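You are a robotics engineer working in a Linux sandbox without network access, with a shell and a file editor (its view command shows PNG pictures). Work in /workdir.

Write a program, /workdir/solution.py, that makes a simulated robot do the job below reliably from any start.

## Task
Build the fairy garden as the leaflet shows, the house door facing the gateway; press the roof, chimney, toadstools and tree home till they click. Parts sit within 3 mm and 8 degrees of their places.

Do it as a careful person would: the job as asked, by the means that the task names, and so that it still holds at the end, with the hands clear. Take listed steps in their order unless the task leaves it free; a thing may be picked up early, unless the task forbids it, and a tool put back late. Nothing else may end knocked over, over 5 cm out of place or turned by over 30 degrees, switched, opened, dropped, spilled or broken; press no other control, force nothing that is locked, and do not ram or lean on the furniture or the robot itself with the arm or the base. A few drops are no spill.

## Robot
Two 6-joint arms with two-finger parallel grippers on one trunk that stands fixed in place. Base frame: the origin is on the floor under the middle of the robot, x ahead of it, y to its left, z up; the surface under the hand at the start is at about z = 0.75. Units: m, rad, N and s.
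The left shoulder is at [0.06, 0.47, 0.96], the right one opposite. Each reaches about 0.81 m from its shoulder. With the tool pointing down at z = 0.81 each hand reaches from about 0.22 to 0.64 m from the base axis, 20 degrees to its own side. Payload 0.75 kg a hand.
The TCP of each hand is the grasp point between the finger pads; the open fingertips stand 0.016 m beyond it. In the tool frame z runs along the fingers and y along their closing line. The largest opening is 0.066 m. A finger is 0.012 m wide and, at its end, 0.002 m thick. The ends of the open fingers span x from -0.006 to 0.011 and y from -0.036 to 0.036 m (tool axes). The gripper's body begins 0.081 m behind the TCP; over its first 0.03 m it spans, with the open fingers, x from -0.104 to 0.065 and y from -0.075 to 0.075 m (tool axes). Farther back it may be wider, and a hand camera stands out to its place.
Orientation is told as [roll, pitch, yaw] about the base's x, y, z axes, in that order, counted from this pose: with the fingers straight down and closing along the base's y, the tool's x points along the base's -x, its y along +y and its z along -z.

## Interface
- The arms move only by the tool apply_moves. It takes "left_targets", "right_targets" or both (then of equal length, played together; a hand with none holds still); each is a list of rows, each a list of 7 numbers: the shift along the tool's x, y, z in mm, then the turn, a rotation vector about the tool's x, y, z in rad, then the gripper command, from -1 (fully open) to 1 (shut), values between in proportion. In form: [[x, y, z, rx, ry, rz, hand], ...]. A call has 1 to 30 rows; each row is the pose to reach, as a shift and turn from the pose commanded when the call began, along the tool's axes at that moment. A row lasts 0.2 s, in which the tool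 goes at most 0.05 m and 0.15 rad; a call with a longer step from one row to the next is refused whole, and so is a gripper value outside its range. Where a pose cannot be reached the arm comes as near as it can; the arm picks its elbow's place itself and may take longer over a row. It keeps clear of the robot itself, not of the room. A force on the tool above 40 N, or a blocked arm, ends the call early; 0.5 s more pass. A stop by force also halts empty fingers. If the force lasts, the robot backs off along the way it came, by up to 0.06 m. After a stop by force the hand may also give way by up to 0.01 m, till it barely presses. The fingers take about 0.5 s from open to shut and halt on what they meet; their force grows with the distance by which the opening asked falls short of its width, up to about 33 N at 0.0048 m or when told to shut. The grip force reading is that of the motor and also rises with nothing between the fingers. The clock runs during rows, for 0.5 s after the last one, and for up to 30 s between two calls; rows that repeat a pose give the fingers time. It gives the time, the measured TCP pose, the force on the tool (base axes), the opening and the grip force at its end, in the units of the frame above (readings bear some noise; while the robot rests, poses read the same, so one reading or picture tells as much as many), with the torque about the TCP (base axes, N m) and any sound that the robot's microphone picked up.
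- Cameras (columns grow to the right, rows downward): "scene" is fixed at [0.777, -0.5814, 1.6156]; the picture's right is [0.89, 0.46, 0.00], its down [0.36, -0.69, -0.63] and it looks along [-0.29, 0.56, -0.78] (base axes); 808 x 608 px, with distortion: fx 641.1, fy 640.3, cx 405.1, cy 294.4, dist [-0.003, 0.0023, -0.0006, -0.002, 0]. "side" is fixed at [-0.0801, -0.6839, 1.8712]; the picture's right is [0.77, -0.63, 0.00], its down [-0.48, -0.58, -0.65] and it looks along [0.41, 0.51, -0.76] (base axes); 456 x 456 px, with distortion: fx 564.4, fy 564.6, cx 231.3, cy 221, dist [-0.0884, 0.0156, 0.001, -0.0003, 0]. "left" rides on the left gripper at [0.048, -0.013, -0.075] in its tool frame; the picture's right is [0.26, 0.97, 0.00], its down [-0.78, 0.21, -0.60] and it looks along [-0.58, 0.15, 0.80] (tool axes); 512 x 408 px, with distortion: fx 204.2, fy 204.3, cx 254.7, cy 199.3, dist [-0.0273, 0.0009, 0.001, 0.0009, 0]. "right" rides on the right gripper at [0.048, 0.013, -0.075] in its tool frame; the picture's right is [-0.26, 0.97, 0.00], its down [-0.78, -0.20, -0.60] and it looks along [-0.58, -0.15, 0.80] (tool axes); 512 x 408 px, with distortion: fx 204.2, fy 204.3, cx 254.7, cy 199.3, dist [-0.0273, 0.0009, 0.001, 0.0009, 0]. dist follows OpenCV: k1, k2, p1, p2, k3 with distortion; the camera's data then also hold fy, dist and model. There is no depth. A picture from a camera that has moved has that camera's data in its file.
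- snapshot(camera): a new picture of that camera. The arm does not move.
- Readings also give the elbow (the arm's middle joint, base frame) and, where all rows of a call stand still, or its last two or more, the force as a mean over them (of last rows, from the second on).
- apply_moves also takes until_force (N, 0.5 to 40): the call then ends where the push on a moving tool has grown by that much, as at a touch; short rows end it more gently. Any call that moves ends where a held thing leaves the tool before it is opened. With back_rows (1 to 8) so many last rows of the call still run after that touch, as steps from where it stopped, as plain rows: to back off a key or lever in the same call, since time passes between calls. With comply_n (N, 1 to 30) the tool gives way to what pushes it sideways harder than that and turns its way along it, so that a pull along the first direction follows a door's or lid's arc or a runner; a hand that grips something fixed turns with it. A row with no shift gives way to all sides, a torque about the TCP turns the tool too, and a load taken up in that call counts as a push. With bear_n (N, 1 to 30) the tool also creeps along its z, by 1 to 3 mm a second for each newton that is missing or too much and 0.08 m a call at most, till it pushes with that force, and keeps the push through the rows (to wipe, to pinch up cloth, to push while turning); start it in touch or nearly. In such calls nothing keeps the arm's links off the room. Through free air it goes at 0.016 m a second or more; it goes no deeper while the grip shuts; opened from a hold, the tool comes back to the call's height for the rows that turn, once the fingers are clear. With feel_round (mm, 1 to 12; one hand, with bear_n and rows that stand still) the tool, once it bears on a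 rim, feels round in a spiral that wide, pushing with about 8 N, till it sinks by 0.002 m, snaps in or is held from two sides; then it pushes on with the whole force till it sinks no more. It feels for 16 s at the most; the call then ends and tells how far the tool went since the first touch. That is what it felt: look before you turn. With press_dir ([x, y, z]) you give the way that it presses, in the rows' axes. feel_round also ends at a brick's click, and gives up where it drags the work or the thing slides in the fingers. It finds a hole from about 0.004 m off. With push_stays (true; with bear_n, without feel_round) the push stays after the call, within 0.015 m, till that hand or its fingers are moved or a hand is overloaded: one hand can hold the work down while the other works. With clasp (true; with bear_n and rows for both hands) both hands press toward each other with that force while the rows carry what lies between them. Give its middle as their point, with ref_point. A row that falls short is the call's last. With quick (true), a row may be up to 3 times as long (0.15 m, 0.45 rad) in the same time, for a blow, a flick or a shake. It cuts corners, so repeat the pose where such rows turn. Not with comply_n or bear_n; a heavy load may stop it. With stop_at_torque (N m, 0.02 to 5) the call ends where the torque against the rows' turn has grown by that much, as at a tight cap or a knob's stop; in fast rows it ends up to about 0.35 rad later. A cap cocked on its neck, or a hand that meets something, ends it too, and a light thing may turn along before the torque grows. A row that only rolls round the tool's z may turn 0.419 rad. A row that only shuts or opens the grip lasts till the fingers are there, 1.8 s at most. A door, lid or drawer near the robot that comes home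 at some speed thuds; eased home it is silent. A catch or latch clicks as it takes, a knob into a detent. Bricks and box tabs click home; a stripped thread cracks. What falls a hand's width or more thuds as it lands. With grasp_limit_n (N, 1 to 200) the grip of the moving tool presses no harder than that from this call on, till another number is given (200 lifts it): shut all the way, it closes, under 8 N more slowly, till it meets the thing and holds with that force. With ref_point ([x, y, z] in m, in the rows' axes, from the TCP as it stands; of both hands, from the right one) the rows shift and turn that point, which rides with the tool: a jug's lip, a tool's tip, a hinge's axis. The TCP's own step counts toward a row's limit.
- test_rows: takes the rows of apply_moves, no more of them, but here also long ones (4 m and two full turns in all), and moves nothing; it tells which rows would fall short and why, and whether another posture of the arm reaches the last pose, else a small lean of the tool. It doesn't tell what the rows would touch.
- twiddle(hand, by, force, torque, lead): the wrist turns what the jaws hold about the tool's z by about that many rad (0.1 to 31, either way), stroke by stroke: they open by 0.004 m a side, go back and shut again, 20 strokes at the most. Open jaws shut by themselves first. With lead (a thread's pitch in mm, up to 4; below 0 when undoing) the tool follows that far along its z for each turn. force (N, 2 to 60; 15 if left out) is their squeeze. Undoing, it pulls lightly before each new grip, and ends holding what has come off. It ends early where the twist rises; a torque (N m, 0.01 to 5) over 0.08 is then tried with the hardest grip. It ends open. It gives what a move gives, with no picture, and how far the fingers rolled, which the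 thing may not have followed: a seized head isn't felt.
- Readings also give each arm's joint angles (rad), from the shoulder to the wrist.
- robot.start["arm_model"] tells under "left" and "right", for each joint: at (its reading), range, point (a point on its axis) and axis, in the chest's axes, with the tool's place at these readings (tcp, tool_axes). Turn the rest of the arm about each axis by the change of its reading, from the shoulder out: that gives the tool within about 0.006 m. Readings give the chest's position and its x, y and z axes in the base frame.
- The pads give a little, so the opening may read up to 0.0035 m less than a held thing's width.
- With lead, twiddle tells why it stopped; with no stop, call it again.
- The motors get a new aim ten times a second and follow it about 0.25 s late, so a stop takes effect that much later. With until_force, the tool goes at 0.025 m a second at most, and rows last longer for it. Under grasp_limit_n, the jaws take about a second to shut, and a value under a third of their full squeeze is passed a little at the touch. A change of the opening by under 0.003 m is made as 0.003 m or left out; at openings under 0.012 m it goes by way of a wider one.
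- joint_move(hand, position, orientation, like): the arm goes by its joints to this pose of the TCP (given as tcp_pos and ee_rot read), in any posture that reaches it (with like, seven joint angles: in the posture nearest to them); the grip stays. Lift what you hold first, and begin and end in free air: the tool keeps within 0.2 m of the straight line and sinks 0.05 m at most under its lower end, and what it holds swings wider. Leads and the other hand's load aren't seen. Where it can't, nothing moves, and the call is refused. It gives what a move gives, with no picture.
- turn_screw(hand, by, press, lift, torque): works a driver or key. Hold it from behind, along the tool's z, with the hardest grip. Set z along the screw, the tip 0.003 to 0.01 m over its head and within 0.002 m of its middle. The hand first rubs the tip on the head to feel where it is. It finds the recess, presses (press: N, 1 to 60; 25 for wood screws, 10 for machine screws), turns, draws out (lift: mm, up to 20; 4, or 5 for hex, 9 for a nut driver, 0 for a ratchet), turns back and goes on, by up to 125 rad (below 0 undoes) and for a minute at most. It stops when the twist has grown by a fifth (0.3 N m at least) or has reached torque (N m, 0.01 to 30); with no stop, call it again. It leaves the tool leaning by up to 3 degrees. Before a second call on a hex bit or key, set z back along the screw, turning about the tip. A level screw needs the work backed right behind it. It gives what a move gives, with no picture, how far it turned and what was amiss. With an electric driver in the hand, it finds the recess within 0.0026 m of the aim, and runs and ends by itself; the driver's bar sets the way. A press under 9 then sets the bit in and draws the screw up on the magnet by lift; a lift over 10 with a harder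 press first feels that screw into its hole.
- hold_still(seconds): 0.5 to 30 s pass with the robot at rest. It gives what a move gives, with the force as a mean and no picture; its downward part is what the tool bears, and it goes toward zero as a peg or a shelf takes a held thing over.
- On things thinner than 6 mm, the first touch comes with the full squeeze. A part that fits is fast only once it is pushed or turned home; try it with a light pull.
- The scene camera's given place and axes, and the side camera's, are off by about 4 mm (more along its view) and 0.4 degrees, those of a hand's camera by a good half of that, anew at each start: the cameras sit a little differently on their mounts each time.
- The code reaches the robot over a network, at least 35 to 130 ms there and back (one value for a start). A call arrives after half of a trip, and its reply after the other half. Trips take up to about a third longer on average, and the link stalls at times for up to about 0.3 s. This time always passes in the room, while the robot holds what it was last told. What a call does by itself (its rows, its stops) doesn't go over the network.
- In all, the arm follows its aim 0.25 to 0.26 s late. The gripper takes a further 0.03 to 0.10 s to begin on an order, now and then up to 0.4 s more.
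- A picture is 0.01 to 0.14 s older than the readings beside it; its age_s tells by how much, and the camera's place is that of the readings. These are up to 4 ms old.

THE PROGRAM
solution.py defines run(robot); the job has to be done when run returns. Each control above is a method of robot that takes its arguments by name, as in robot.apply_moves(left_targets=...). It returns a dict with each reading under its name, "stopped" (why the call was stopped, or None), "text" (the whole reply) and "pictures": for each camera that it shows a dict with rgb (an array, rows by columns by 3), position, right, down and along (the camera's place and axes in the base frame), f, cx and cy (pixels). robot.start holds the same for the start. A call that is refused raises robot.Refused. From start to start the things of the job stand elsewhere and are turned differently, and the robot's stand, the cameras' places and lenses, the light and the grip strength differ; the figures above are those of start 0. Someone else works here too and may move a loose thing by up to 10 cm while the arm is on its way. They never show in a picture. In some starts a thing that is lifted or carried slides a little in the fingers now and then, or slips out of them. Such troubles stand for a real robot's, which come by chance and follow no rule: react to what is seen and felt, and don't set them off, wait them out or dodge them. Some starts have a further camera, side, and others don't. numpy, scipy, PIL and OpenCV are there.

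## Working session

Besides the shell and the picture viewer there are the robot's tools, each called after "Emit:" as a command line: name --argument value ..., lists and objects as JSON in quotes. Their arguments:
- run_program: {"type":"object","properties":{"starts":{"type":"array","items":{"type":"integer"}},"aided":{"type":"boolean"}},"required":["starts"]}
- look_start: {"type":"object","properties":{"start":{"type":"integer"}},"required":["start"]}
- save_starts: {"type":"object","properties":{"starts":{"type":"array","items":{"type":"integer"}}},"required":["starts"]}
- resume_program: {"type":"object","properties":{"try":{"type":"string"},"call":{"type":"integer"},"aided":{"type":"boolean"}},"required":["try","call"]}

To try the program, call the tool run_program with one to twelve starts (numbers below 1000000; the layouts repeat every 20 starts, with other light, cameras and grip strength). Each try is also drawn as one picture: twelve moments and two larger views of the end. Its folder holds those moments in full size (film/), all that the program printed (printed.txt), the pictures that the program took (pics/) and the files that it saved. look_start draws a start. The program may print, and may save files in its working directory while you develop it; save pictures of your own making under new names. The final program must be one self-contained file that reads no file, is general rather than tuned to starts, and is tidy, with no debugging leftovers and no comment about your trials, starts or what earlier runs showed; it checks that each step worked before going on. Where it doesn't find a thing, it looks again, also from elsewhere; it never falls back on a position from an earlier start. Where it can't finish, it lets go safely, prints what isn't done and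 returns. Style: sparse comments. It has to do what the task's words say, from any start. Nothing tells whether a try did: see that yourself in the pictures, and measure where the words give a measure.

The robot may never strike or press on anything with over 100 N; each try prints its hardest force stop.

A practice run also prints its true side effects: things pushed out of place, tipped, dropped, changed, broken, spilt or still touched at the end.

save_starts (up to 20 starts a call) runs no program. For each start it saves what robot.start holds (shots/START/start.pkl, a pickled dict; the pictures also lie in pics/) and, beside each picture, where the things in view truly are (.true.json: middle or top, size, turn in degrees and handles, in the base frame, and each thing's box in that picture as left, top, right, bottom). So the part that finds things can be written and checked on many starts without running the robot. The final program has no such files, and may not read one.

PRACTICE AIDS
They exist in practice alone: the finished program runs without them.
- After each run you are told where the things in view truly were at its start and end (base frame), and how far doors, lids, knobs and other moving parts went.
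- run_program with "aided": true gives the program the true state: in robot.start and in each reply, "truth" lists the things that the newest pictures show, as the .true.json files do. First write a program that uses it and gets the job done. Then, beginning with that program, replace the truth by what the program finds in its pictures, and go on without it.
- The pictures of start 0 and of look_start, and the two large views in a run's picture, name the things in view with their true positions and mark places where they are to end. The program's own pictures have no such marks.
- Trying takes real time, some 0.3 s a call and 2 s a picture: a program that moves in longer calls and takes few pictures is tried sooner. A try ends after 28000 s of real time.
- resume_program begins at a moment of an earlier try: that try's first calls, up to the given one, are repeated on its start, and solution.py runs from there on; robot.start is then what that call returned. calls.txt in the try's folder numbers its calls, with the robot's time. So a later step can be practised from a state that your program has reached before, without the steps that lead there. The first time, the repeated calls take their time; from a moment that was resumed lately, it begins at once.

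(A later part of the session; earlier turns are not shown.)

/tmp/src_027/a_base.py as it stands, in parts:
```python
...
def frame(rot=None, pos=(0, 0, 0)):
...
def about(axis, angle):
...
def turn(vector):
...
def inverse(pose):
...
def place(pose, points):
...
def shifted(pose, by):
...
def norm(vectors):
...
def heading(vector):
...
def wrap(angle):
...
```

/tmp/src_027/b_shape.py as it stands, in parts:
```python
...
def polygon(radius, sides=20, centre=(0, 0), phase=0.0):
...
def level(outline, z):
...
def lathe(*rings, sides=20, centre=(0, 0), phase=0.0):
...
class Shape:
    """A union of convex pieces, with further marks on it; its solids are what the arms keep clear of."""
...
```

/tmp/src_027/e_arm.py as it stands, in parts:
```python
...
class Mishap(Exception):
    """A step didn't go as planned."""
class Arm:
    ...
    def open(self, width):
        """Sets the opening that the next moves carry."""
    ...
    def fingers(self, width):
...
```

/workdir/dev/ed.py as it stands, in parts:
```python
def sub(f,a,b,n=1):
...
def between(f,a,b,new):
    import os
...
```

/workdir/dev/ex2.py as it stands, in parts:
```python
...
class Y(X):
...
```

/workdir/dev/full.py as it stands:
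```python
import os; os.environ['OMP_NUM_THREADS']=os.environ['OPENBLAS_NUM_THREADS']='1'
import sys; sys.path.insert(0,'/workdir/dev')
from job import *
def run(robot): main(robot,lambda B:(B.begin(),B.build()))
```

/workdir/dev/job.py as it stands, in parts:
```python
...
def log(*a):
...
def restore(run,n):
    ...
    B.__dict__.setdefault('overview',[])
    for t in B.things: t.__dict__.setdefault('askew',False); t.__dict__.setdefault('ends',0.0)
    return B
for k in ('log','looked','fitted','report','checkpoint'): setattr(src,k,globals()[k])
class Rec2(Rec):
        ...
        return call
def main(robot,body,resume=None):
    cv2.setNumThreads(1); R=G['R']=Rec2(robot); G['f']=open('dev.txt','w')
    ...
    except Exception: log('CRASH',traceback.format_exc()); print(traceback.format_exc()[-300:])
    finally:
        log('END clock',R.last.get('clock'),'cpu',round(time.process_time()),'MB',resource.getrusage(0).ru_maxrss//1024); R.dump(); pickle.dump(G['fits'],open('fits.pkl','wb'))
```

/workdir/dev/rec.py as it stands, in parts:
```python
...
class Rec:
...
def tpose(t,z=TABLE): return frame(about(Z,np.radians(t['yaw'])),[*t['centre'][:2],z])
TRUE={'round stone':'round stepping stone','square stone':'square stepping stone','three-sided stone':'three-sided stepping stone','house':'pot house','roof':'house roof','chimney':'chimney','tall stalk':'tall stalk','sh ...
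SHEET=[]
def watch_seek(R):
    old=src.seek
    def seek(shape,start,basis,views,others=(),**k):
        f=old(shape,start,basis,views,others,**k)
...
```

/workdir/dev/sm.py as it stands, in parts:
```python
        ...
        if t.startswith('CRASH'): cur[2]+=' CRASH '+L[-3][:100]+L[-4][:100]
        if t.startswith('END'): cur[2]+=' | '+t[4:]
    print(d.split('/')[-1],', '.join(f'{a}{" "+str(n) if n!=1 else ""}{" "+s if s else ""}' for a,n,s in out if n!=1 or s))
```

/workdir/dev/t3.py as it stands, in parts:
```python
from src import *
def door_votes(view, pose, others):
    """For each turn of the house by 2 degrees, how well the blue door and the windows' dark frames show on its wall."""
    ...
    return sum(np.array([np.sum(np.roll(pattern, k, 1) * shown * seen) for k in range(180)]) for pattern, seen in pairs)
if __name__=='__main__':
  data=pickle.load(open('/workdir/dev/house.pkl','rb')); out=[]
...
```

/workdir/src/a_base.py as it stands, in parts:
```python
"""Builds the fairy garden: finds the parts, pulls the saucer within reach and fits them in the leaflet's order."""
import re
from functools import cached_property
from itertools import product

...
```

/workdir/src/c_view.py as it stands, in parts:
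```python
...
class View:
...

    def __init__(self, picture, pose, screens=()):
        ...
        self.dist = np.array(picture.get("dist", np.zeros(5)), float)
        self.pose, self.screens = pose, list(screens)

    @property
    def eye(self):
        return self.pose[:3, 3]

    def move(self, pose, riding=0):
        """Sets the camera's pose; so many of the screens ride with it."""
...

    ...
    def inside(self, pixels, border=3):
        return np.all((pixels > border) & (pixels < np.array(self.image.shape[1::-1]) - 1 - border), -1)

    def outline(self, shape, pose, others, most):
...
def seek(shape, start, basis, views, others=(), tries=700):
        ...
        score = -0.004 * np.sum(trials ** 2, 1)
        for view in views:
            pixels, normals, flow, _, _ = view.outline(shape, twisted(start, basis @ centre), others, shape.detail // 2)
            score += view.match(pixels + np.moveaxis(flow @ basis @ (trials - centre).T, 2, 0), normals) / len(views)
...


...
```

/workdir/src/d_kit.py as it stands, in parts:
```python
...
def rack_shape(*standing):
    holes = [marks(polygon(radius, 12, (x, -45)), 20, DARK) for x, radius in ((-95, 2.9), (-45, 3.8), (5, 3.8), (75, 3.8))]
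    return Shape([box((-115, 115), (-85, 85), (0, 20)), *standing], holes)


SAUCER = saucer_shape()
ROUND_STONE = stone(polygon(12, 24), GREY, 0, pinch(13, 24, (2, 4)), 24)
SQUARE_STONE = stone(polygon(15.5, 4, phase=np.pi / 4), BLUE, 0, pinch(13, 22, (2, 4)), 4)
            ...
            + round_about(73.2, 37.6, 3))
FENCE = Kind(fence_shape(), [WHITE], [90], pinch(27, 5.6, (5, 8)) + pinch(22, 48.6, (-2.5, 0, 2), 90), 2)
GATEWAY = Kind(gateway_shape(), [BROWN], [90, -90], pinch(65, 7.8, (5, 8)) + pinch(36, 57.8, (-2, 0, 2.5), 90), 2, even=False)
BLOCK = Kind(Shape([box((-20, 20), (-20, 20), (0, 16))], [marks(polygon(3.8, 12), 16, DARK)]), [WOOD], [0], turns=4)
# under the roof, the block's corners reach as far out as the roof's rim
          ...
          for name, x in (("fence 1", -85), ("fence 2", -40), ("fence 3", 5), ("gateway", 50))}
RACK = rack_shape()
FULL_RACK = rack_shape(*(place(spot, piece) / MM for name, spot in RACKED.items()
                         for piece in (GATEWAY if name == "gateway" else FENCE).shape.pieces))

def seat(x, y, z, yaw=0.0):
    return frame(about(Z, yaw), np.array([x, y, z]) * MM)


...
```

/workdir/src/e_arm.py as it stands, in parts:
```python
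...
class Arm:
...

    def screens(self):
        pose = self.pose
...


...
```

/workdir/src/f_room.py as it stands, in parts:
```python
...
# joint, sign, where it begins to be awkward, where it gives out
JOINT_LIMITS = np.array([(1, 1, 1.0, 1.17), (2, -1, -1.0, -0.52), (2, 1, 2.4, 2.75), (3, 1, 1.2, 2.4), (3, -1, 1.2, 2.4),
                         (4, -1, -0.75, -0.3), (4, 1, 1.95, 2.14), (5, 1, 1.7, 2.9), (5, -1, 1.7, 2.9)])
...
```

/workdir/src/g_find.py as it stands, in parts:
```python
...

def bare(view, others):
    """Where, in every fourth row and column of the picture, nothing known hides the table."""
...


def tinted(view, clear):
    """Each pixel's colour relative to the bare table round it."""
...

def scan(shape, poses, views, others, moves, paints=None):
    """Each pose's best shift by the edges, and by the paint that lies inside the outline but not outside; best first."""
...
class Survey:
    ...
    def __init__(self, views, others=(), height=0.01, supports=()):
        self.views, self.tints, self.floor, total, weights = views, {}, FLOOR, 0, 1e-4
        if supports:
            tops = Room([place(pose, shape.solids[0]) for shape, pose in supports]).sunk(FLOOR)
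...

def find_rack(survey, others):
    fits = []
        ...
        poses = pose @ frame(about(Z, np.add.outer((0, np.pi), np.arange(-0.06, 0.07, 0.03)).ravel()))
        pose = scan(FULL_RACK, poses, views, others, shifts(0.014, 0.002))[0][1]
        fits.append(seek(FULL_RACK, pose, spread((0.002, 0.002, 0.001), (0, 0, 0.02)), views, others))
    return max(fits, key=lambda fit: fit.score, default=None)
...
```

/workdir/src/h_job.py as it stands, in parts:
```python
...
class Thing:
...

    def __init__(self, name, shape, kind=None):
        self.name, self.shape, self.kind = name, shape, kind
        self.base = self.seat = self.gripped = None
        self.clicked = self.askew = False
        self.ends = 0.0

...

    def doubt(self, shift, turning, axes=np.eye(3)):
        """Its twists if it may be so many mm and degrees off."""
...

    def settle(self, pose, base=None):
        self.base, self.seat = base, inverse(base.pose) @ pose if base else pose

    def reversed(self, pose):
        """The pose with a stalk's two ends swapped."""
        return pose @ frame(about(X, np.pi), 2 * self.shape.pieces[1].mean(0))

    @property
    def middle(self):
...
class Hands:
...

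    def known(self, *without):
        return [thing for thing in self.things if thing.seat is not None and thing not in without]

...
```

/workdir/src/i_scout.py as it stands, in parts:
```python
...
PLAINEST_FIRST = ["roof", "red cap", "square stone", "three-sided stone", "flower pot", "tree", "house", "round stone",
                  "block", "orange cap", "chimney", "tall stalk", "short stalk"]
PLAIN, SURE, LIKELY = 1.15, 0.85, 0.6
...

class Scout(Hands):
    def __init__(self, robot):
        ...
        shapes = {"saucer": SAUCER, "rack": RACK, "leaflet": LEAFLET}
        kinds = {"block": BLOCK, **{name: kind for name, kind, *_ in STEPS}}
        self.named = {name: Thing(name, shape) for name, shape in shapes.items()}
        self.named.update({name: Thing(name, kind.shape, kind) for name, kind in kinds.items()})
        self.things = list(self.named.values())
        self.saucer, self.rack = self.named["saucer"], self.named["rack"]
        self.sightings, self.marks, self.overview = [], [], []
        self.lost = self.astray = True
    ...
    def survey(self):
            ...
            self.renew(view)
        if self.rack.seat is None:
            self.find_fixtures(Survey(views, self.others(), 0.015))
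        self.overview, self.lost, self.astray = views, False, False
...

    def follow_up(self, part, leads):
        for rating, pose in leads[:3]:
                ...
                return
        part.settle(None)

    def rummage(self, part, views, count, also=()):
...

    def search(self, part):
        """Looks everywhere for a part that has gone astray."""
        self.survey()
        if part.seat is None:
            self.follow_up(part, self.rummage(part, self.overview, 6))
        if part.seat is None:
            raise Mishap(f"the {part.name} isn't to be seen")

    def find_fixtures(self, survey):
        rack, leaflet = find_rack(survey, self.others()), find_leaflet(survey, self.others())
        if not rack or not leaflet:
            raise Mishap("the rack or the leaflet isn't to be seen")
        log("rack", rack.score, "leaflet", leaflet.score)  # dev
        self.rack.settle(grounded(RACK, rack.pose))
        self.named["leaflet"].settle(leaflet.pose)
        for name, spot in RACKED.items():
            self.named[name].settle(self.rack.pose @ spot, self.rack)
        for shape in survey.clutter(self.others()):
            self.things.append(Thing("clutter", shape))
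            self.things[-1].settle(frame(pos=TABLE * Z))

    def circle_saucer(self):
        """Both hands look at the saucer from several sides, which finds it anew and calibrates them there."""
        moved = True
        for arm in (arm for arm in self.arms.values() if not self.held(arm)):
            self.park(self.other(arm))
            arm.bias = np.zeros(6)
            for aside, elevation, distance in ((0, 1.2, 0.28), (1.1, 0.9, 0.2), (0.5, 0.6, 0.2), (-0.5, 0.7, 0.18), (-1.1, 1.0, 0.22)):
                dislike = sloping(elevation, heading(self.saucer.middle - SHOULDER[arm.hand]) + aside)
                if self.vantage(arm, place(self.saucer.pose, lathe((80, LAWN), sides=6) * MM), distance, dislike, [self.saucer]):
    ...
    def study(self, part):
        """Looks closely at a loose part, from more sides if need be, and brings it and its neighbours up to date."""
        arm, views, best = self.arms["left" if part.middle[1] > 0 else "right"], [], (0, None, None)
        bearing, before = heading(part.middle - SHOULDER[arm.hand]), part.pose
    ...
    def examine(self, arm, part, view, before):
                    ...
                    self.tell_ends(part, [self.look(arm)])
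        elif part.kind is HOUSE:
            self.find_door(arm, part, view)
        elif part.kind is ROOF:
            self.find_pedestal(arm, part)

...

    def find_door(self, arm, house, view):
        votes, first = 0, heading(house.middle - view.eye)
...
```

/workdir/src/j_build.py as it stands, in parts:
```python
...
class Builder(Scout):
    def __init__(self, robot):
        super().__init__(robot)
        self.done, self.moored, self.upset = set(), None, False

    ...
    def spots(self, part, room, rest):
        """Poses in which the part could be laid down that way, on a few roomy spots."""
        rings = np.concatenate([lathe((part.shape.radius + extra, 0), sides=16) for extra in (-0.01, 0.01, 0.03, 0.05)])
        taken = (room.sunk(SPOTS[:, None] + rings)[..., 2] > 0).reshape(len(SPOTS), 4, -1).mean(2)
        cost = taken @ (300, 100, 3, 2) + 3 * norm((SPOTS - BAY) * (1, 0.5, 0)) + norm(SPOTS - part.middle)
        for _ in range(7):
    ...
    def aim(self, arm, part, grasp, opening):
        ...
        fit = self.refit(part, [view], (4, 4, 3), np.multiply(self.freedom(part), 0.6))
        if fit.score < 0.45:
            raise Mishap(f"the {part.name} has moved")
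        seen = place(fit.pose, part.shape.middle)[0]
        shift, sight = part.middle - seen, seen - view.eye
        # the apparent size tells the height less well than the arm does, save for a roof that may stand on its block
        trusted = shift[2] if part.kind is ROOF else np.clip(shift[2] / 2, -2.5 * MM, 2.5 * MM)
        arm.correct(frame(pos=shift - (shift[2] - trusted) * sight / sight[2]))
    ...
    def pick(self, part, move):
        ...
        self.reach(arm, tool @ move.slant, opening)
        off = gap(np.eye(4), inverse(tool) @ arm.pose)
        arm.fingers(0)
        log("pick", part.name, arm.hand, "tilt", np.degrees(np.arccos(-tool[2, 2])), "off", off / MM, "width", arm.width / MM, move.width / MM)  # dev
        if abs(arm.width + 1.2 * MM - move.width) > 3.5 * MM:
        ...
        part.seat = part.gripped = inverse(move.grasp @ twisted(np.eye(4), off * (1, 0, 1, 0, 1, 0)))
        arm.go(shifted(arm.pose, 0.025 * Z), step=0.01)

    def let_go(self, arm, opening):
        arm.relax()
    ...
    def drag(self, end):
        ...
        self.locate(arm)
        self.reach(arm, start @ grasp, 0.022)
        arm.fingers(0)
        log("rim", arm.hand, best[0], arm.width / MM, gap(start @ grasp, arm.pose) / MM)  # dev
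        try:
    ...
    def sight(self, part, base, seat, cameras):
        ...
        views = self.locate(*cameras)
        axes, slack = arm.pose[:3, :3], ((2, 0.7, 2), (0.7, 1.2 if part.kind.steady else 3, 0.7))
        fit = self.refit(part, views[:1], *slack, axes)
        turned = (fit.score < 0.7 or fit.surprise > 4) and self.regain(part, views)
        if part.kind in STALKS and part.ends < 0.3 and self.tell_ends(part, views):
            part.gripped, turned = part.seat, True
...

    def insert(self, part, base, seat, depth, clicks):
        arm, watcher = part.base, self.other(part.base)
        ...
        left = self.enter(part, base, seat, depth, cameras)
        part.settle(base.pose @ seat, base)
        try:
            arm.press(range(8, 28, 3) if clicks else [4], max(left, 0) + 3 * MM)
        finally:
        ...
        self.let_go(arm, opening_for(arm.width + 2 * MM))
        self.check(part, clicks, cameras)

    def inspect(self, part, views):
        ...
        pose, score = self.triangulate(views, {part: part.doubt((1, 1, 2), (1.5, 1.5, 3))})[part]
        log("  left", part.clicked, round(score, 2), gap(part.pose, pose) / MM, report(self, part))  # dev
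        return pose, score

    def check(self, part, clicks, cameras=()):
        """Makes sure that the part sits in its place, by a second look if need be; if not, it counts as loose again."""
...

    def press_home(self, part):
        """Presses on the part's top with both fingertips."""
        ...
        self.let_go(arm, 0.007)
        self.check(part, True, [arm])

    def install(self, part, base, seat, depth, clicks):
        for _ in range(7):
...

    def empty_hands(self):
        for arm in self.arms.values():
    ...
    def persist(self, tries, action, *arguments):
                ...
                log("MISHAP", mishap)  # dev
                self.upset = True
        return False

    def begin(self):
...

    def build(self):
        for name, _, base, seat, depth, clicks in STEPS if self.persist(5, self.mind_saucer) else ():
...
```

View /workdir/v/a.png

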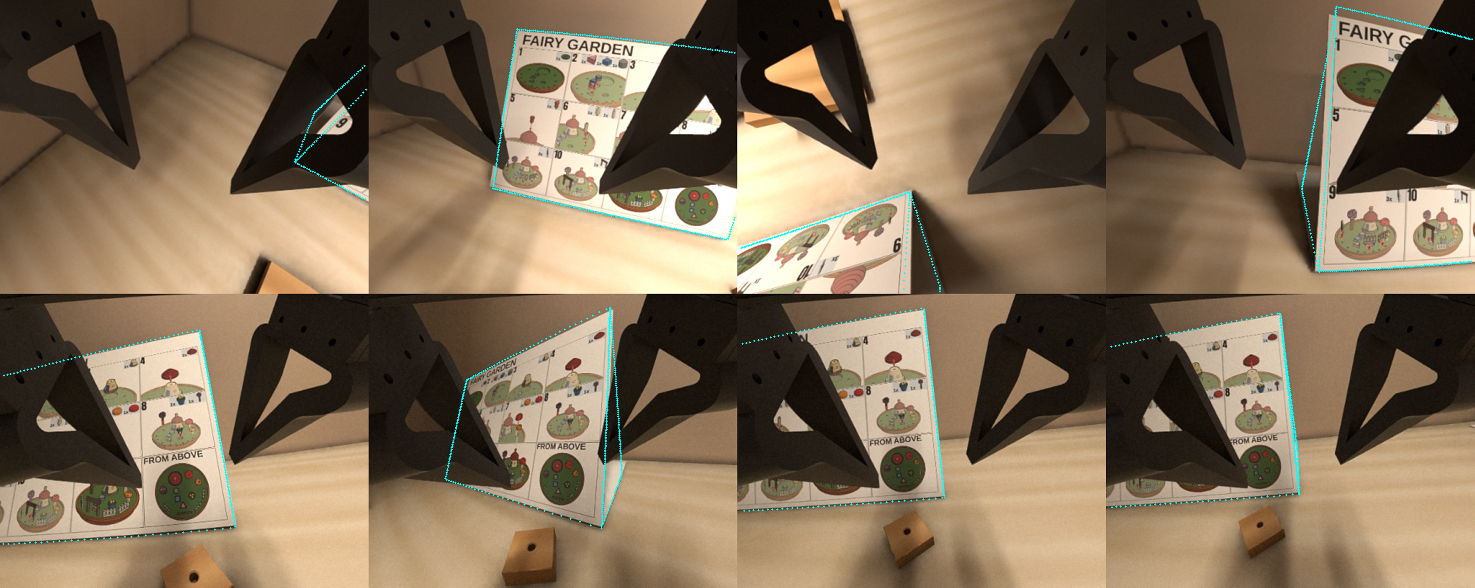

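```bash
cd /workdir && cp -r src /tmp/src_028 && python - <<'E'
import sys; sys.path.insert(0,'dev')
from ed import *
# kit
sub('d','pinch(22, 48.6, (-2.5, 0, 2), 90), 2)','pinch(22, 48.6, (-2.5, 0, 2), 90, tilts=ALL_ROUND), 2)')
sub('d','GATEWAY = Kind(gateway_shape(), [BROWN], [90, -90], pinch(65, 7.8, (5, 8)) + pinch(36, 57.8, (-2, 0, 2.5), 90), 2, even=False)',
 'GATEWAY = Kind(gateway_shape(), [BROWN], [90, -90],\n               pinch(65, 7.8, (5, 8)) + pinch(36, 57.8, (-2, 0, 2.5), 90, tilts=ALL_ROUND), 2, even=False)')
sub('d','SAUCER = saucer_shape()\n','ALL_ROUND = range(-180, 180, 5)\nSAUCER = saucer_shape()\n')
between('d','RACK = rack_shape()\n','\n\ndef seat(','RACK = rack_shape()\n')
sub('d','return Shape([box((-115, 115), (-85, 85), (0, 20)), *standing], holes)','return Shape([box((-115, 115), (-85, 85), (0, 20)), *(piece / MM for piece in standing)], holes)')
# limits
sub('f','(1, 1, 1.0, 1.17)','(1, 1, 1.0, 1.205)')
# views
sub('a','import re\n','import re\nfrom copy import copy\n')
sub('c','self.pose, self.screens = pose, list(screens)\n','self.pose, self.screens = pose, list(screens)\n        self.blind = np.zeros(self.image.shape[:2], bool)\n')
sub('c','''        return np.all((pixels > border) & (pixels < np.array(self.image.shape[1::-1]) - 1 - border), -1)
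''','''        framed = np.all((pixels > border) & (pixels < np.array(self.image.shape[1::-1]) - 1 - border), -1)
        return framed & ~self.read(self.blind, pixels)
''')
between('g','def bare(view, others):','def tinted','''def table_points(view):
    """The points at the table's height that every fourth row and column of the picture show."""
    size = view.image[2::4, 2::4].shape[:2]
    return view.ground(np.argwhere(np.ones(size))[:, ::-1] * 4 + 1.5, TABLE).reshape(*size, 3)


def covered(view, screens, margin=0):
    points = table_points(view)
    hidden = screened(view.eye, points.reshape(-1, 3), screens).reshape(points.shape[:2])
    return cv2.dilate(np.uint8(hidden), np.ones((2 * margin + 1,) * 2)) > 0


def bare(view, others):
    """Where, in every fourth row and column of the picture, nothing known hides the table."""
    points = table_points(view)
    return (np.all((points >= FLOOR[0, 0] - 0.01) & (points <= FLOOR[-1, -1] + 0.01), -1)
            & ~covered(view, view.screens, 2) & ~covered(view, others))


def without_print(view, others):
    """A view that is blind to the leaflet, whose pictures and margins look like parts."""
    for screen in (screen for screen in others if screen[0] is LEAFLET):
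        view = copy(view)
        view.blind = cv2.resize(np.float32(covered(view, [screen], 2)), view.image.shape[1::-1]) > 0.5
    return view


''')
sub('g','''        self.views, self.tints, self.floor, total, weights = views, {}, FLOOR, 0, 1e-4
''','''        self.views = [without_print(view, others) for view in views]
        self.tints, self.floor, total, weights = {}, FLOOR, 0, 1e-4
''')
sub('g','''        for view in views:
            clear = bare(view, others)''','''        for view in self.views:
            clear = bare(view, others)''')
sub('g','def find_rack(survey, others):','def find_rack(survey, shape, others):')
sub('g','scan(FULL_RACK,','scan(shape,'); sub('g','seek(FULL_RACK,','seek(shape,')
# arm
sub('e','''    def screens(self):''','''    def close_in(self, width):
        """Narrows the fingers by small steps till they touch a thing this wide; a blow would wedge or fling it."""
        for opening in width + np.array([6, 2.5, -1]) * MM:
            if opening < self.width - 3 * MM:
                self.fingers(opening)

    def screens(self):''')
# things
sub('h','''        self.base = self.seat = self.gripped = None
        self.clicked = self.askew = False
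''','''        self.base = self.seat = self.gripped = self.last = None
        self.clicked = self.checked = self.askew = self.missed = False
''')
sub('h','''    def settle(self, pose, base=None):
        self.base, self.seat = base, inverse(base.pose) @ pose if base else pose
''','''    def settle(self, pose, base=None):
        self.base, self.seat = base, inverse(base.pose) @ pose if base else pose

    def lose(self):
        if self.root.seat is not None:
            self.last = self.middle
        self.settle(None)
''')
sub('h','if thing.seat is not None and thing not in without]','if thing.root.seat is not None and thing not in without]')
# scout
sub('i','''"block", "orange cap", "chimney", "tall stalk", "short stalk"]''','''"block", "orange cap", "chimney", "tall stalk", "short stalk", *RACKED]
COMBED = box((0.3, 0.5, 0.68), np.arange(-0.4, 0.6, 0.19), [TABLE])''')
t=open('dev/t3.py').read(); t=t[t.index('def door_votes'):t.index("if __name__")]
between('i','def door_votes','class Scout',t+'\n\n')
sub('i','''        self.sightings, self.marks, self.overview''','''        for name, spot in RACKED.items():
            self.named[name].base, self.named[name].seat = self.rack, spot
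        self.sightings, self.marks, self.overview''')
between('i','''        if self.rack.seat is None:
            self.find_fixtures''','    def follow_up','''        loose = [self.named[name] for name in PLAINEST_FIRST if self.named[name].base is None]
        for thing in loose:
            thing.lose()
        self.find_fixtures(views)
        self.overview, self.lost, self.astray = views, False, False
        self.find_loose(loose)
        missing = [thing for thing in loose if thing.seat is None and thing.kind is not BLOCK]
        if missing:
            self.overview += self.comb(sorted(COMBED, key=lambda spot: spot[1]))
            self.find_loose(missing)

    def comb(self, spots):
        """A look down on each of the spots, from the left and the right in turn."""
        views = []
        for k, spot in enumerate(spots):
            arm = self.nearest(spot)
            self.park(self.other(arm))
            dislike = sloping(1.15, heading(spot - SHOULDER[arm.hand]) + 0.7 * (-1) ** k)
            if self.vantage(arm, spot + lathe((0.05, 0.03), sides=6), 0.22, dislike):
                views.append(self.look(arm))
        return views

    def find_loose(self, loose):
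        """Finds these parts where they lie on the table, and takes a closer look where there is doubt."""
        survey, doubtful = Survey(self.overview, self.others()), []
        for thing in loose:
            leads = [(rating, pose) for rating, pose in survey.find(thing.kind, self.others()) if rating > LIKELY]
            for rating, pose in leads[:1]:
                log("found", thing.name, rating, pose[:3, 3] / MM, np.degrees(np.arccos(pose[2, 2])), *(r for r, _ in leads[1:2]))  # dev
                thing.askew = False
                if thing.kind is not BLOCK or rating > SURE:
                    thing.settle(grounded(thing.shape, pose))
                if thing.kind is not BLOCK and (rating < SURE or rating < PLAIN and len(leads) > 1 and rating < leads[1][0] + 0.25):
                    doubtful.append((thing, leads))
        block, roof = self.named["block"], self.named["roof"]
        if block.seat is None and roof.seat is not None and roof.base is None:
            block.settle(frame(pos=np.r_[roof.middle[:2], TABLE]))
        for thing, leads in doubtful:
            self.follow_up(thing, leads)

''')
between('i','    def search(self, part):','    def circle_saucer','''    def search(self, part):
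        """Looks for a part that has gone astray: round the spot where it was last, then everywhere."""
        if part.last is not None:
            views = self.comb(part.last * (1, 1, 0) + level(polygon(0.04, 4), TABLE))
            self.follow_up(part, self.rummage(part, views, 4) if views else [])
        if part.seat is None:
            self.survey()
        if part.seat is None:
            self.follow_up(part, self.rummage(part, self.overview, 6))
        if part.seat is None:
            raise Mishap(f"the {part.name} isn't to be seen")

    def find_fixtures(self, views):
        """Finds the rack, the leaflet and whatever large things stand about."""
        others = [(thing.shape, thing.pose) for thing in self.known() if thing.root is self.saucer]
        survey = Survey(views, others, 0.015)
        laden = rack_shape(*(place(thing.seat, piece) for thing in self.things if thing.base is self.rack for piece in thing.shape.pieces))
        for thing, fit in ((self.rack, find_rack(survey, laden, others)), (self.named["leaflet"], find_leaflet(survey, others))):
            log(thing.name, fit and fit.score)  # dev
            if fit and fit.score > (0.3 if thing.seat is None else 0.5):
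                thing.settle(grounded(thing.shape, fit.pose))
            elif thing.seat is None:
                raise Mishap(f"the {thing.name} isn't to be seen")
        self.things = list(self.named.values())
        for shape in survey.clutter(self.others()):
            self.things.append(Thing("clutter", shape))
            self.things[-1].settle(frame(pos=TABLE * Z))

''')
sub('i','''arm, views, best = self.arms["left" if part.middle[1] > 0 else "right"], [], (0, None, None)''','''arm, views, best = self.nearest(part.middle), [], (0, None, None)''')
sub('i','''            part.settle(None)
            return False''','''            part.lose()
            return False''')
sub('h','''    def known(self''','''    def nearest(self, spot):
        return self.arms[HANDS[int(spot[1] < 0)]]

    def known(self''')
between('i','    def find_door(',None,'''    def door_turn(self, house, pose, views):
        """By how much the house is turned from this pose, or None if its wall doesn't tell."""
        spots = [self.refit(house, [view], (4, 4, 3), (1, 1, 0), pose=pose).pose for view in views]
        votes = sum(door_votes(view, spot, self.others(house)) for view, spot in zip(views, spots))
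        best = votes.argmax()
        log("  door", 2 * best, votes[best], np.roll(votes, -best)[8:-7].max())  # dev
        return wrap(np.radians(2 * best)) if votes[best] > np.roll(votes, -best)[8:-7].max() + 25 else None

    def find_door(self, arm, house, view):
        views, first = [view], heading(house.middle - view.eye)
        for aside in (0, 1.5, -1.5, 3):
            if self.vantage(arm, house.corners[::3], 0.15, sloping(0.75, first + aside), [house]):
                views.append(self.look(arm))
                angle = self.door_turn(house, house.pose, views)
                if angle is not None:
                    turned = house.pose @ frame(about(Z, angle))
                    return house.settle(self.refit(house, views[-1:], (2, 2, 1), (0.3, 0.3, 2), pose=turned).pose)
''')
# build
sub('j','''        rings = np.concatenate([lathe((part.shape.radius + extra, 0), sides=16) for extra in (-0.01, 0.01, 0.03, 0.05)])
        taken = (room.sunk(SPOTS[:, None] + rings)[..., 2] > 0).reshape(len(SPOTS), 4, -1).mean(2)
        cost = taken @ (300, 100, 3, 2)''','''        radii = np.maximum(part.shape.radius + np.array([-0.04, -0.025, -0.01, 0.01, 0.03, 0.05]), 0)
        rings = lathe(*product(radii, [0]), sides=16)
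        taken = (room.sunk(SPOTS[:, None] + rings)[..., 2] > 0).reshape(len(SPOTS), len(radii), -1).mean(2)
        cost = taken @ (300, 300, 300, 100, 3, 2)''')
sub('j','''        if fit.score < 0.45:
            raise Mishap(f"the {part.name} has moved")''','''        if fit.score < 0.45:
            if part.base is self.rack:
                if part.missed:
                    part.lose()
                self.lost = part.missed = not part.missed
            raise Mishap(f"the {part.name} has moved")''')
between('j','''        off = gap(np.eye(4), inverse(tool) @ arm.pose)
''','''        log("pick"''','''        arm.close_in(move.width)
        off, support = gap(np.eye(4), inverse(tool) @ arm.pose), part.base
        arm.fingers(0)
''')
sub('j','''        arm.go(shifted(arm.pose, 0.025 * Z), step=0.01)

    def let_go''','''        taken = arm.pose
        arm.go(shifted(taken, 0.025 * Z), step=0.01)
        if support and not self.stays(support, arm):
            arm.go(taken, step=0.008)
            part.settle(support.pose @ RACKED[part.name], support)
            self.let_go(arm, opening)
            self.lost = True
            raise Mishap(f"the {part.name} sticks in the rack")

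    def stays(self, support, arm):
        fit = self.refit(support, [self.look(arm)], (4, 4, 1.5), (0.3, 0.3, 1))
        log("  stays", fit.score, fit.count, fit.surprise, gap(support.pose, fit.pose) / MM)  # dev
        return fit.score > 0.35 or fit.count < 60

    def let_go''')
sub('j','''        self.reach(arm, start @ grasp, 0.022)
        arm.fingers(0)''','''        self.reach(arm, start @ grasp, 0.022)
        arm.close_in(0.006)
        arm.fingers(0)''')
sub('j','''        axes, slack = arm.pose[:3, :3], ((2, 0.7, 2), (0.7, 1.2 if part.kind.steady else 3, 0.7))
        fit = self.refit(part, views[:1], *slack, axes)
        turned = (fit.score < 0.7 or fit.surprise > 4) and self.regain(part, views)
''','''        axes, slack, turned = arm.pose[:3, :3], ((2, 0.7, 2), (0.7, 1.2 if part.kind.steady else 3, 0.7)), False
        if part.kind is HOUSE:
            angle = self.door_turn(part, part.pose, views) or 0
            if abs(angle) > 0.08:
                part.gripped, turned = part.seat @ frame(about(Z, angle)), True
            part.seat, up = part.gripped, part.pose[:3, 2]
            axes, slack = np.c_[np.cross(axes[:, 1], up), axes[:, 1], up], (slack[0], (0.7, 1.2, 3))
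        fit = self.refit(part, views[:1], *slack, axes)
        turned |= bool((fit.score < 0.65 or fit.surprise > 4) and self.regain(part, views))
''')
sub('j','''        part.settle(base.pose @ seat, base)
        try:''','''        part.settle(base.pose @ seat, base)
        part.checked = False
        try:''')
sub('j','''        log("  left", part.clicked''','''        if part.kind is HOUSE:
            angle = self.door_turn(part, pose, views)
            pose, score = (pose, 0) if angle is None else (pose @ frame(about(Z, angle * (abs(angle) > 0.08))), score)
        log("  left", part.clicked''')
between('j','    def check(self','    def press_home','''    def sits(self, part, views):
        """Whether the views show the part in its place, and its pose in them."""
        limits = (3.5 * MM, 8 * MM, 0.15, np.inf) if part.clicks else (2.5 * MM, 2.5 * MM, 0.09, 0.05 if part.kind is HOUSE else 0.1)
        pose, score = self.inspect(part, views)
        shift, turning = place(pose, part.shape.middle)[0] - part.middle, gap(part.pose, pose)[3:]
        errors = norm(shift[:2]), shift[2], norm(turning[:2]), abs(turning[2]) * (not part.kind.round)
        return score > 0.55 and np.all(np.less(errors, limits)), pose

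    def watch(self, points, distance, bearing, without):
        """Brings the cameras to two sides of the points; gives the arms that got there."""
        cameras = []
        for arm in self.arms.values():
            dislike = crosswise(bearing) if cameras else sloping(0.75, bearing)
            cameras += [arm] * self.vantage(arm, points, distance, dislike, without)
        return cameras

    def check(self, part, cameras=()):
        """Makes sure that the part sits in its place, by more looks if need be; if not, it counts as loose again."""
        for aside in (0, -0.6, 0.7):
            if aside or not cameras:
                cameras = self.watch(part.corners[::3], 0.15, heading(part.middle - SHOULDER["left"]) + aside, [part])
            part.checked, pose = self.sits(part, self.locate(*cameras))
            if part.checked:
                return
        if not any(thing.base is part for thing in self.things):
            part.settle(pose)
            part.clicked, part.askew = False, True
        raise Mishap(f"the {part.name} doesn't sit right")

''')
sub('j','self.check(part, clicks, cameras)','self.check(part, cameras)')
sub('j','self.check(part, True, [arm])','self.check(part, [arm])')
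sub('j','def insert(self, part, base, seat, depth, clicks):','def insert(self, part, base, seat, depth):')
sub('j','range(8, 28, 3) if clicks else','range(8, 28, 3) if part.clicks else')
between('j','    def install(','    def empty_hands','''    def install(self, part, base, seat, depth):
        for _ in range(7):
            self.mind_saucer()
            if isinstance(part.base, Arm):
                self.insert(part, base, seat, depth)
            elif part.base is not base:
                self.empty_hands()
                self.take(part, base.pose @ seat)
            elif not part.checked:
                self.check(part)
            elif not part.home:
                self.press_home(part)
            else:
                return
        raise Mishap(f"the {part.name} can't be brought home")

    def review(self):
        """Looks the whole garden over; a part that doesn't show in its place has to be checked again."""
        self.empty_hands()
        self.mind_saucer()
        doubted = [thing for thing in self.things if thing.checked]
        for aside in (0.5, -0.5, 0):
            if doubted:
                bearing = heading(self.saucer.middle - SHOULDER["left"]) + aside
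                views = self.locate(*self.watch(np.array([part.middle for part in doubted]), 0.2, bearing, doubted))
                doubted = [part for part in doubted if not self.sits(part, views)[0]]
        log("doubted", [part.name for part in doubted])  # dev
        for part in doubted:
            part.checked = False

''')
sub('j','''                part.settle(None)
            if norm''','''                part.lose()
            if norm''')
sub('j','''                self.upset = True
        return False''','''                self.upset = True
                self.lost |= "force" in str(mishap) or "blocked" in str(mishap)
        return False''')
between('j','    def build(self):',None,'''    def undone(self):
        return [name for name, *_ in STEPS if not self.named[name].home]

    def build(self):
        for attempt in range(3 * self.persist(5, self.mind_saucer)):
            for name, _, base, seat, depth, _ in STEPS:
                if name in self.undone() and base not in self.undone():
                    checkpoint(self, name)  # dev
                    self.persist(4, self.install, self.named[name], self.named[base], seat, depth * MM)
            if attempt < 2:
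                checkpoint(self, "review")  # dev
                self.persist(3, self.review)
            if not self.undone():
                return

    def end(self):
        self.persist(3, self.empty_hands)
        for arm in self.arms.values():
            self.persist(3, self.park, arm)


def run(robot):
    cv2.setNumThreads(1)
    builder = Builder(robot)
    try:
        builder.persist(3, builder.begin)
        builder.build()
    finally:
        builder.end()
    undone = builder.undone()
    print("Not done: " + ", ".join(undone) if undone else "The garden is built.")
''')
sub('j','self.done, self.moored, self.upset = set(), None, False','self.moored, self.upset = None, False')
sub('h','''    def __init__(self, name, shape, kind=None):
        self.name, self.shape, self.kind = name, shape, kind''','''    def __init__(self, name, shape, kind=None, clicks=False):
        self.name, self.shape, self.kind, self.clicks = name, shape, kind, clicks''')
sub('h','''    def doubt(self''','''    @property
    def home(self):
        return self.checked and (self.clicked or not self.clicks)

    def doubt(self''')
sub('i','''        kinds = {"block": BLOCK, **{name: kind for name, kind, *_ in STEPS}}
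''','')
sub('i','''        self.named.update({name: Thing(name, kind.shape, kind) for name, kind in kinds.items()})''','''        self.named["block"] = Thing("block", BLOCK.shape, BLOCK)
        self.named.update({name: Thing(name, kind.shape, kind, clicks) for name, kind, *_, clicks in STEPS})''')
sub('/workdir/dev/job.py',"for t in B.things: t.__dict__.setdefault('askew',False); t.__dict__.setdefault('ends',0.0)",
"""for t in B.things:
        for k,v in dict(askew=False,ends=0.0,last=None,missed=False,checked=t.name in B.__dict__.get('done',()),clicks=any(s[0]==t.name and s[-1] for s in STEPS)).items(): t.__dict__.setdefault(k,v)
    for v in B.overview: v.__dict__.setdefault('blind',np.zeros(v.image.shape[:2],bool))""")
sub('/workdir/dev/job.py',"""    finally:
        log('END""","""    finally:
        try: R.snapshot(camera='scene'); log('JUDGE',judge(R.truth),'| undone',B.undone())
        except Exception: log('nojudge',traceback.format_exc()[-200:])
        log('END""")
sub('/workdir/dev/job.py',"def main(",'''def judge(T):
    """differences of the true end state from the plan"""
    if not T: return ''
    S=tpose([t for t in T if t['name']=='garden saucer'][0]); yaw=np.degrees(heading(S[:3,0])); bad=[]; P={'saucer':np.eye(4)}
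    H=[.779,.779,.779,.798,.837,.861,.799,.79,.83,.811,.79,.817,.79,.79,.79,.808]
    for (n,k,b,seat,*_),h in zip(STEPS,H):
        P[n]=P[b]@seat; c=[t for t in T if t['name']==TRUE.get(n,'fence panel' if 'fence' in n else None)]
        if not c: bad.append(n+'?') if n!='tree' else 0; continue
        d=lambda t:place(inverse(S),np.array(t['centre']))[0][:2]-P[n][:2,3]
        t=min(c,key=lambda t:norm(d(t))); dy=(t['yaw']-yaw+180)%360-180
        if norm(d(t))>(0.0065 if 'three' in n else 0.003) or abs(t['centre'][2]-h)>0.0015 or t['tilt']>4 or n=='house' and not 2<=dy<=8 or n=='gateway' and abs(dy)>8: bad.append(f"{n} {(d(t)/MM).round()} dz {(t['centre'][2]-h)/MM:.0f} tilt {t['tilt']} yaw {dy:.0f}")
    return 'OK' if not bad else 'BAD '+'; '.join(bad)
def main(''')
sub('/workdir/dev/sm.py',"        if t.startswith('END')","        if t.startswith('JUDGE'): cur[2]+=' | '+t[6:].replace(' | undone []','')\n        if t.startswith('doubted [\\''): cur[2]+=' '+t\n        if t.startswith('END')")
sub('/workdir/dev/sm.py',"if n!=1 or s))","if n!=1 or s).replace('review 0','').replace('the ',''))")
open('dev/full.py','w').write('''import os; os.environ['OMP_NUM_THREADS']=os.environ['OPENBLAS_NUM_THREADS']='1'
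import sys; sys.path.insert(0,'/workdir/dev')
from job import *
def run(robot): main(robot,lambda B:(B.begin(),B.build(),B.end()))
''')
E
cp dev/full.py solution.py; export OMP_NUM_THREADS=1 OPENBLAS_NUM_THREADS=1; cat dev/rec.py; cat > dev/t7.py <<'E'
from replay import *
for run in sys.argv[1:]:
    B=fake(run); B.follow_up=lambda p,l:print('   follow',p.name,[round(r,2) for r,_ in l]); B.comb=lambda s:(print('   comb'),[])[1]
    out=[]; src.log=lambda *a:out.append(a); t=time.time(); B.survey()
    print(run,round(time.time()-t),' '.join(f"{a[1].replace(' stone','')[:8]} {a[2]:.2f}"+(f"/{a[5]:.2f}" if len(a)>5 else '') if a[0]=='found' else f'{a[0]} {a[1]:.2f}' for a in out))
    if run.endswith('76'):
        src.log=log; B.saucer.settle(frame(B.saucer.pose[:3,:3],BAY)); B.plan(B.named['flower pot'],B.saucer.pose@STEPS[10][3])
E
python dev/t7.py 028_start79 028_start66 028_start76 028_start73
```

```text
from src import *
import src
def strip(r):
    r=dict(r); r['pictures']={c:{k:v for k,v in p.items() if k!='rgb'} for c,p in r.get('pictures',{}).items()}; return r
class Rec:
    def __init__(s,robot): s.r=robot; s.start=robot.start; s.log=[]; s.last=robot.start; s.tag=''; s.extra={}; s.Refused=robot.Refused; s.truth=robot.start.get('truth'); s.known={}; s.base=0; s.keys=set(robot.start); s.learn(robot.start)
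    def learn(s,r):
        if r.get('truth'):
            s.truth=r['truth']
    def __getattr__(s,name):
        def call(**k):
            r=getattr(s.r,name)(**k)
            if 'clock' in r: s.last=strip(r)
            s.learn(r)
            s.log.append(dict(name=name,k=k,r=strip(r),last=s.last,tag=s.tag))
            if r.get('stopped'): print(s.base+len(s.log),'STOP',r['stopped'])
            for key in r:
                if key not in s.keys and not any(w in key for w in ('truth','joints allow','taken','mean force','stopped in')): print('   #',s.base+len(s.log),key,r[key])
            return r
        return call
    def dump(s): pickle.dump((s.start,s.log),open('log.pkl','wb')); pickle.dump(s.extra,open('extra.pkl','wb'))
def okq(q): return (q[...,2]>0.45)&(q[...,2]<2.6)&(q[...,1]<1.2)&(q[...,4]>0.3)&(q[...,4]<2.1)&(np.abs(q[...,3])<2.0)&(np.abs(q[...,5])<2.8)
def look_pose(arm,point,dist,az,tilt,lean=0.25):
    M=pointing(np.zeros(3),az,tilt); ray=np.array([-np.sin(lean),0,np.cos(lean)])
    return shifted(M,point-place(M,arm.mount[:3,3]+ray*dist)[...,0,:])
def snap(R,arm):
    p=R.snapshot(camera=arm.hand)['pictures'][arm.hand]; q=solve(arm.hand,camera_pose(p)@inverse(arm.mount)); v=View(p,arm.camera(q),arm.screens()[:2]); v.q=q; return v
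def home(h): return pointing([0.3,0.36 if h=='left' else -0.36,0.98],-0.4 if h=='left' else 0.4,0.1)
def calib(R,arms,S,hands=HANDS,sg=None,views=((0.3,0,0.3,0.2),(0.26,0.9,0.5,0.2),(0.26,-0.9,0.5,0.2),(0.22,-0.4,0.3,0.45),(0.22,0.5,0.3,0.45),(0.32,0,0.55,0.3))):
    sg=sg or []; ep=len(S)-1
    for h in hands:
        a=arms[h]; a.bias=np.zeros(6); n=0; c=S[-1][:3,3]+[0,0,0.03]; az0=heading(c-SHOULDER[h])
        for d,az,tilt,lean in views:
            for extra in np.arange(0,0.6,0.05):
                M=look_pose(a,c+unit((SHOULDER[h]-c)*[1,1,0])*extra*0.2,d,az0+az,tilt+extra*0.3,lean)
                if okq(solve(h,M)) and M[2,3]>0.86: break
            else: continue
            a.swing(M); v=snap(R,a); f=seek(SAUCER,S[-1],camera_spread(v,S[-1],*((0.008,0.05) if n==0 else (0.004,0.015))),[v])
            if f.score>0.6 and f.count>60: n+=1; sg.append((h,v.q,ep,inverse(f.pose)@v.pose,sighting_weight(v,f))); S,r=calibrate(arms,sg,S)
        a.go(shifted(a.pose,[0,0,0.02])); a.swing(home(h)); print(h,n,a.flaws*1000)
    return S,sg
def tru(R,name): return [t for t in R.truth if t['name']==name][0]
def tpose(t,z=TABLE): return frame(about(Z,np.radians(t['yaw'])),[*t['centre'][:2],z])
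TRUE={'round stone':'round stepping stone','square stone':'square stepping stone','three-sided stone':'three-sided stepping stone','house':'pot house','roof':'house roof','chimney':'chimney','tall stalk':'tall stalk','short stalk':'short stalk','red cap':'red toadstool cap','orange cap':'orange toadstool cap','flower pot':'little flower pot','gateway':'garden gateway','fence':'fence panel'}
SHEET=[]
def watch_seek(R):
    old=src.seek
    def seek(shape,start,basis,views,others=(),**k):
        f=old(shape,start,basis,views,others,**k)
        for v in views[:3]:
            if shape is not SAUCER or 1: SHEET.append(overlay(v,[(shape,f.pose)],270,text=f'{R.base+len(R.log)} {R.tag} {f.score:.2f} n{f.count} s{f.surprise:.1f}',others=others))
        return f
    src.seek=seek
def sheet(name):
    if SHEET: cv2.imwrite(name+'.jpg',grid(SHEET,6)[...,::-1],[1,90]); SHEET.clear()
028_start79 29 rack 0.66 leaflet 0.64 roof 1.97/0.64 red cap 1.90/1.77 square 1.55/0.63 three-si 1.46/0.65 flower p 1.85/1.36 tree 1.34/1.33 house 1.46 round 1.13/0.67 block 1.64/1.64 orange c 1.54/0.91 chimney 1.26/0.77 tall sta 1.22/1.19 short st 0.92
028_start66 28 rack 0.63 leaflet 0.71 roof 1.29 red cap 1.90/0.90 square 1.64/0.92 three-si 1.55/0.77 flower p 1.76/1.26 tree 1.27/1.25 house 1.19 round 1.35/0.94 block 1.07/1.03 orange c 1.49 chimney 1.47/0.69 tall sta 1.45/1.43 short st 1.09
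   follow round stone [np.float64(1.11), np.float64(0.9), np.float64(0.71)]
028_start76 29 rack 0.78 leaflet 0.74 roof 1.80/0.68 red cap 1.74/1.66 square 1.51/0.90 three-si 1.33/0.83 flower p 1.63/1.10 tree 1.44/1.44 house 1.29 round 1.11/0.90 block 1.69/1.61 orange c 1.47/0.77 chimney 1.25/0.82 tall sta 1.32/1.29 short st 1.20/0.62
 direct flower pot left inf left inf 30.8 right inf 31.0
   wedged left inf [0.0 0.0 0.0 0.0 0.0 0.0] None None
   via left inf inf None
   follow three-sided stone [np.float64(1.09), np.float64(0.84), np.float64(0.72), np.float64(0.68)]
028_start73 28 rack 0.72 leaflet 0.60 roof 1.83 red cap 1.86/1.79 square 1.59/0.79 three-si 1.09/0.84 flower p 1.69/1.27 tree 1.28/1.28 house 1.16 round 1.33/0.78 block 1.67 orange c 1.41/0.75 chimney 1.37/0.86 tall sta 1.33/1.32 short st 1.23
```

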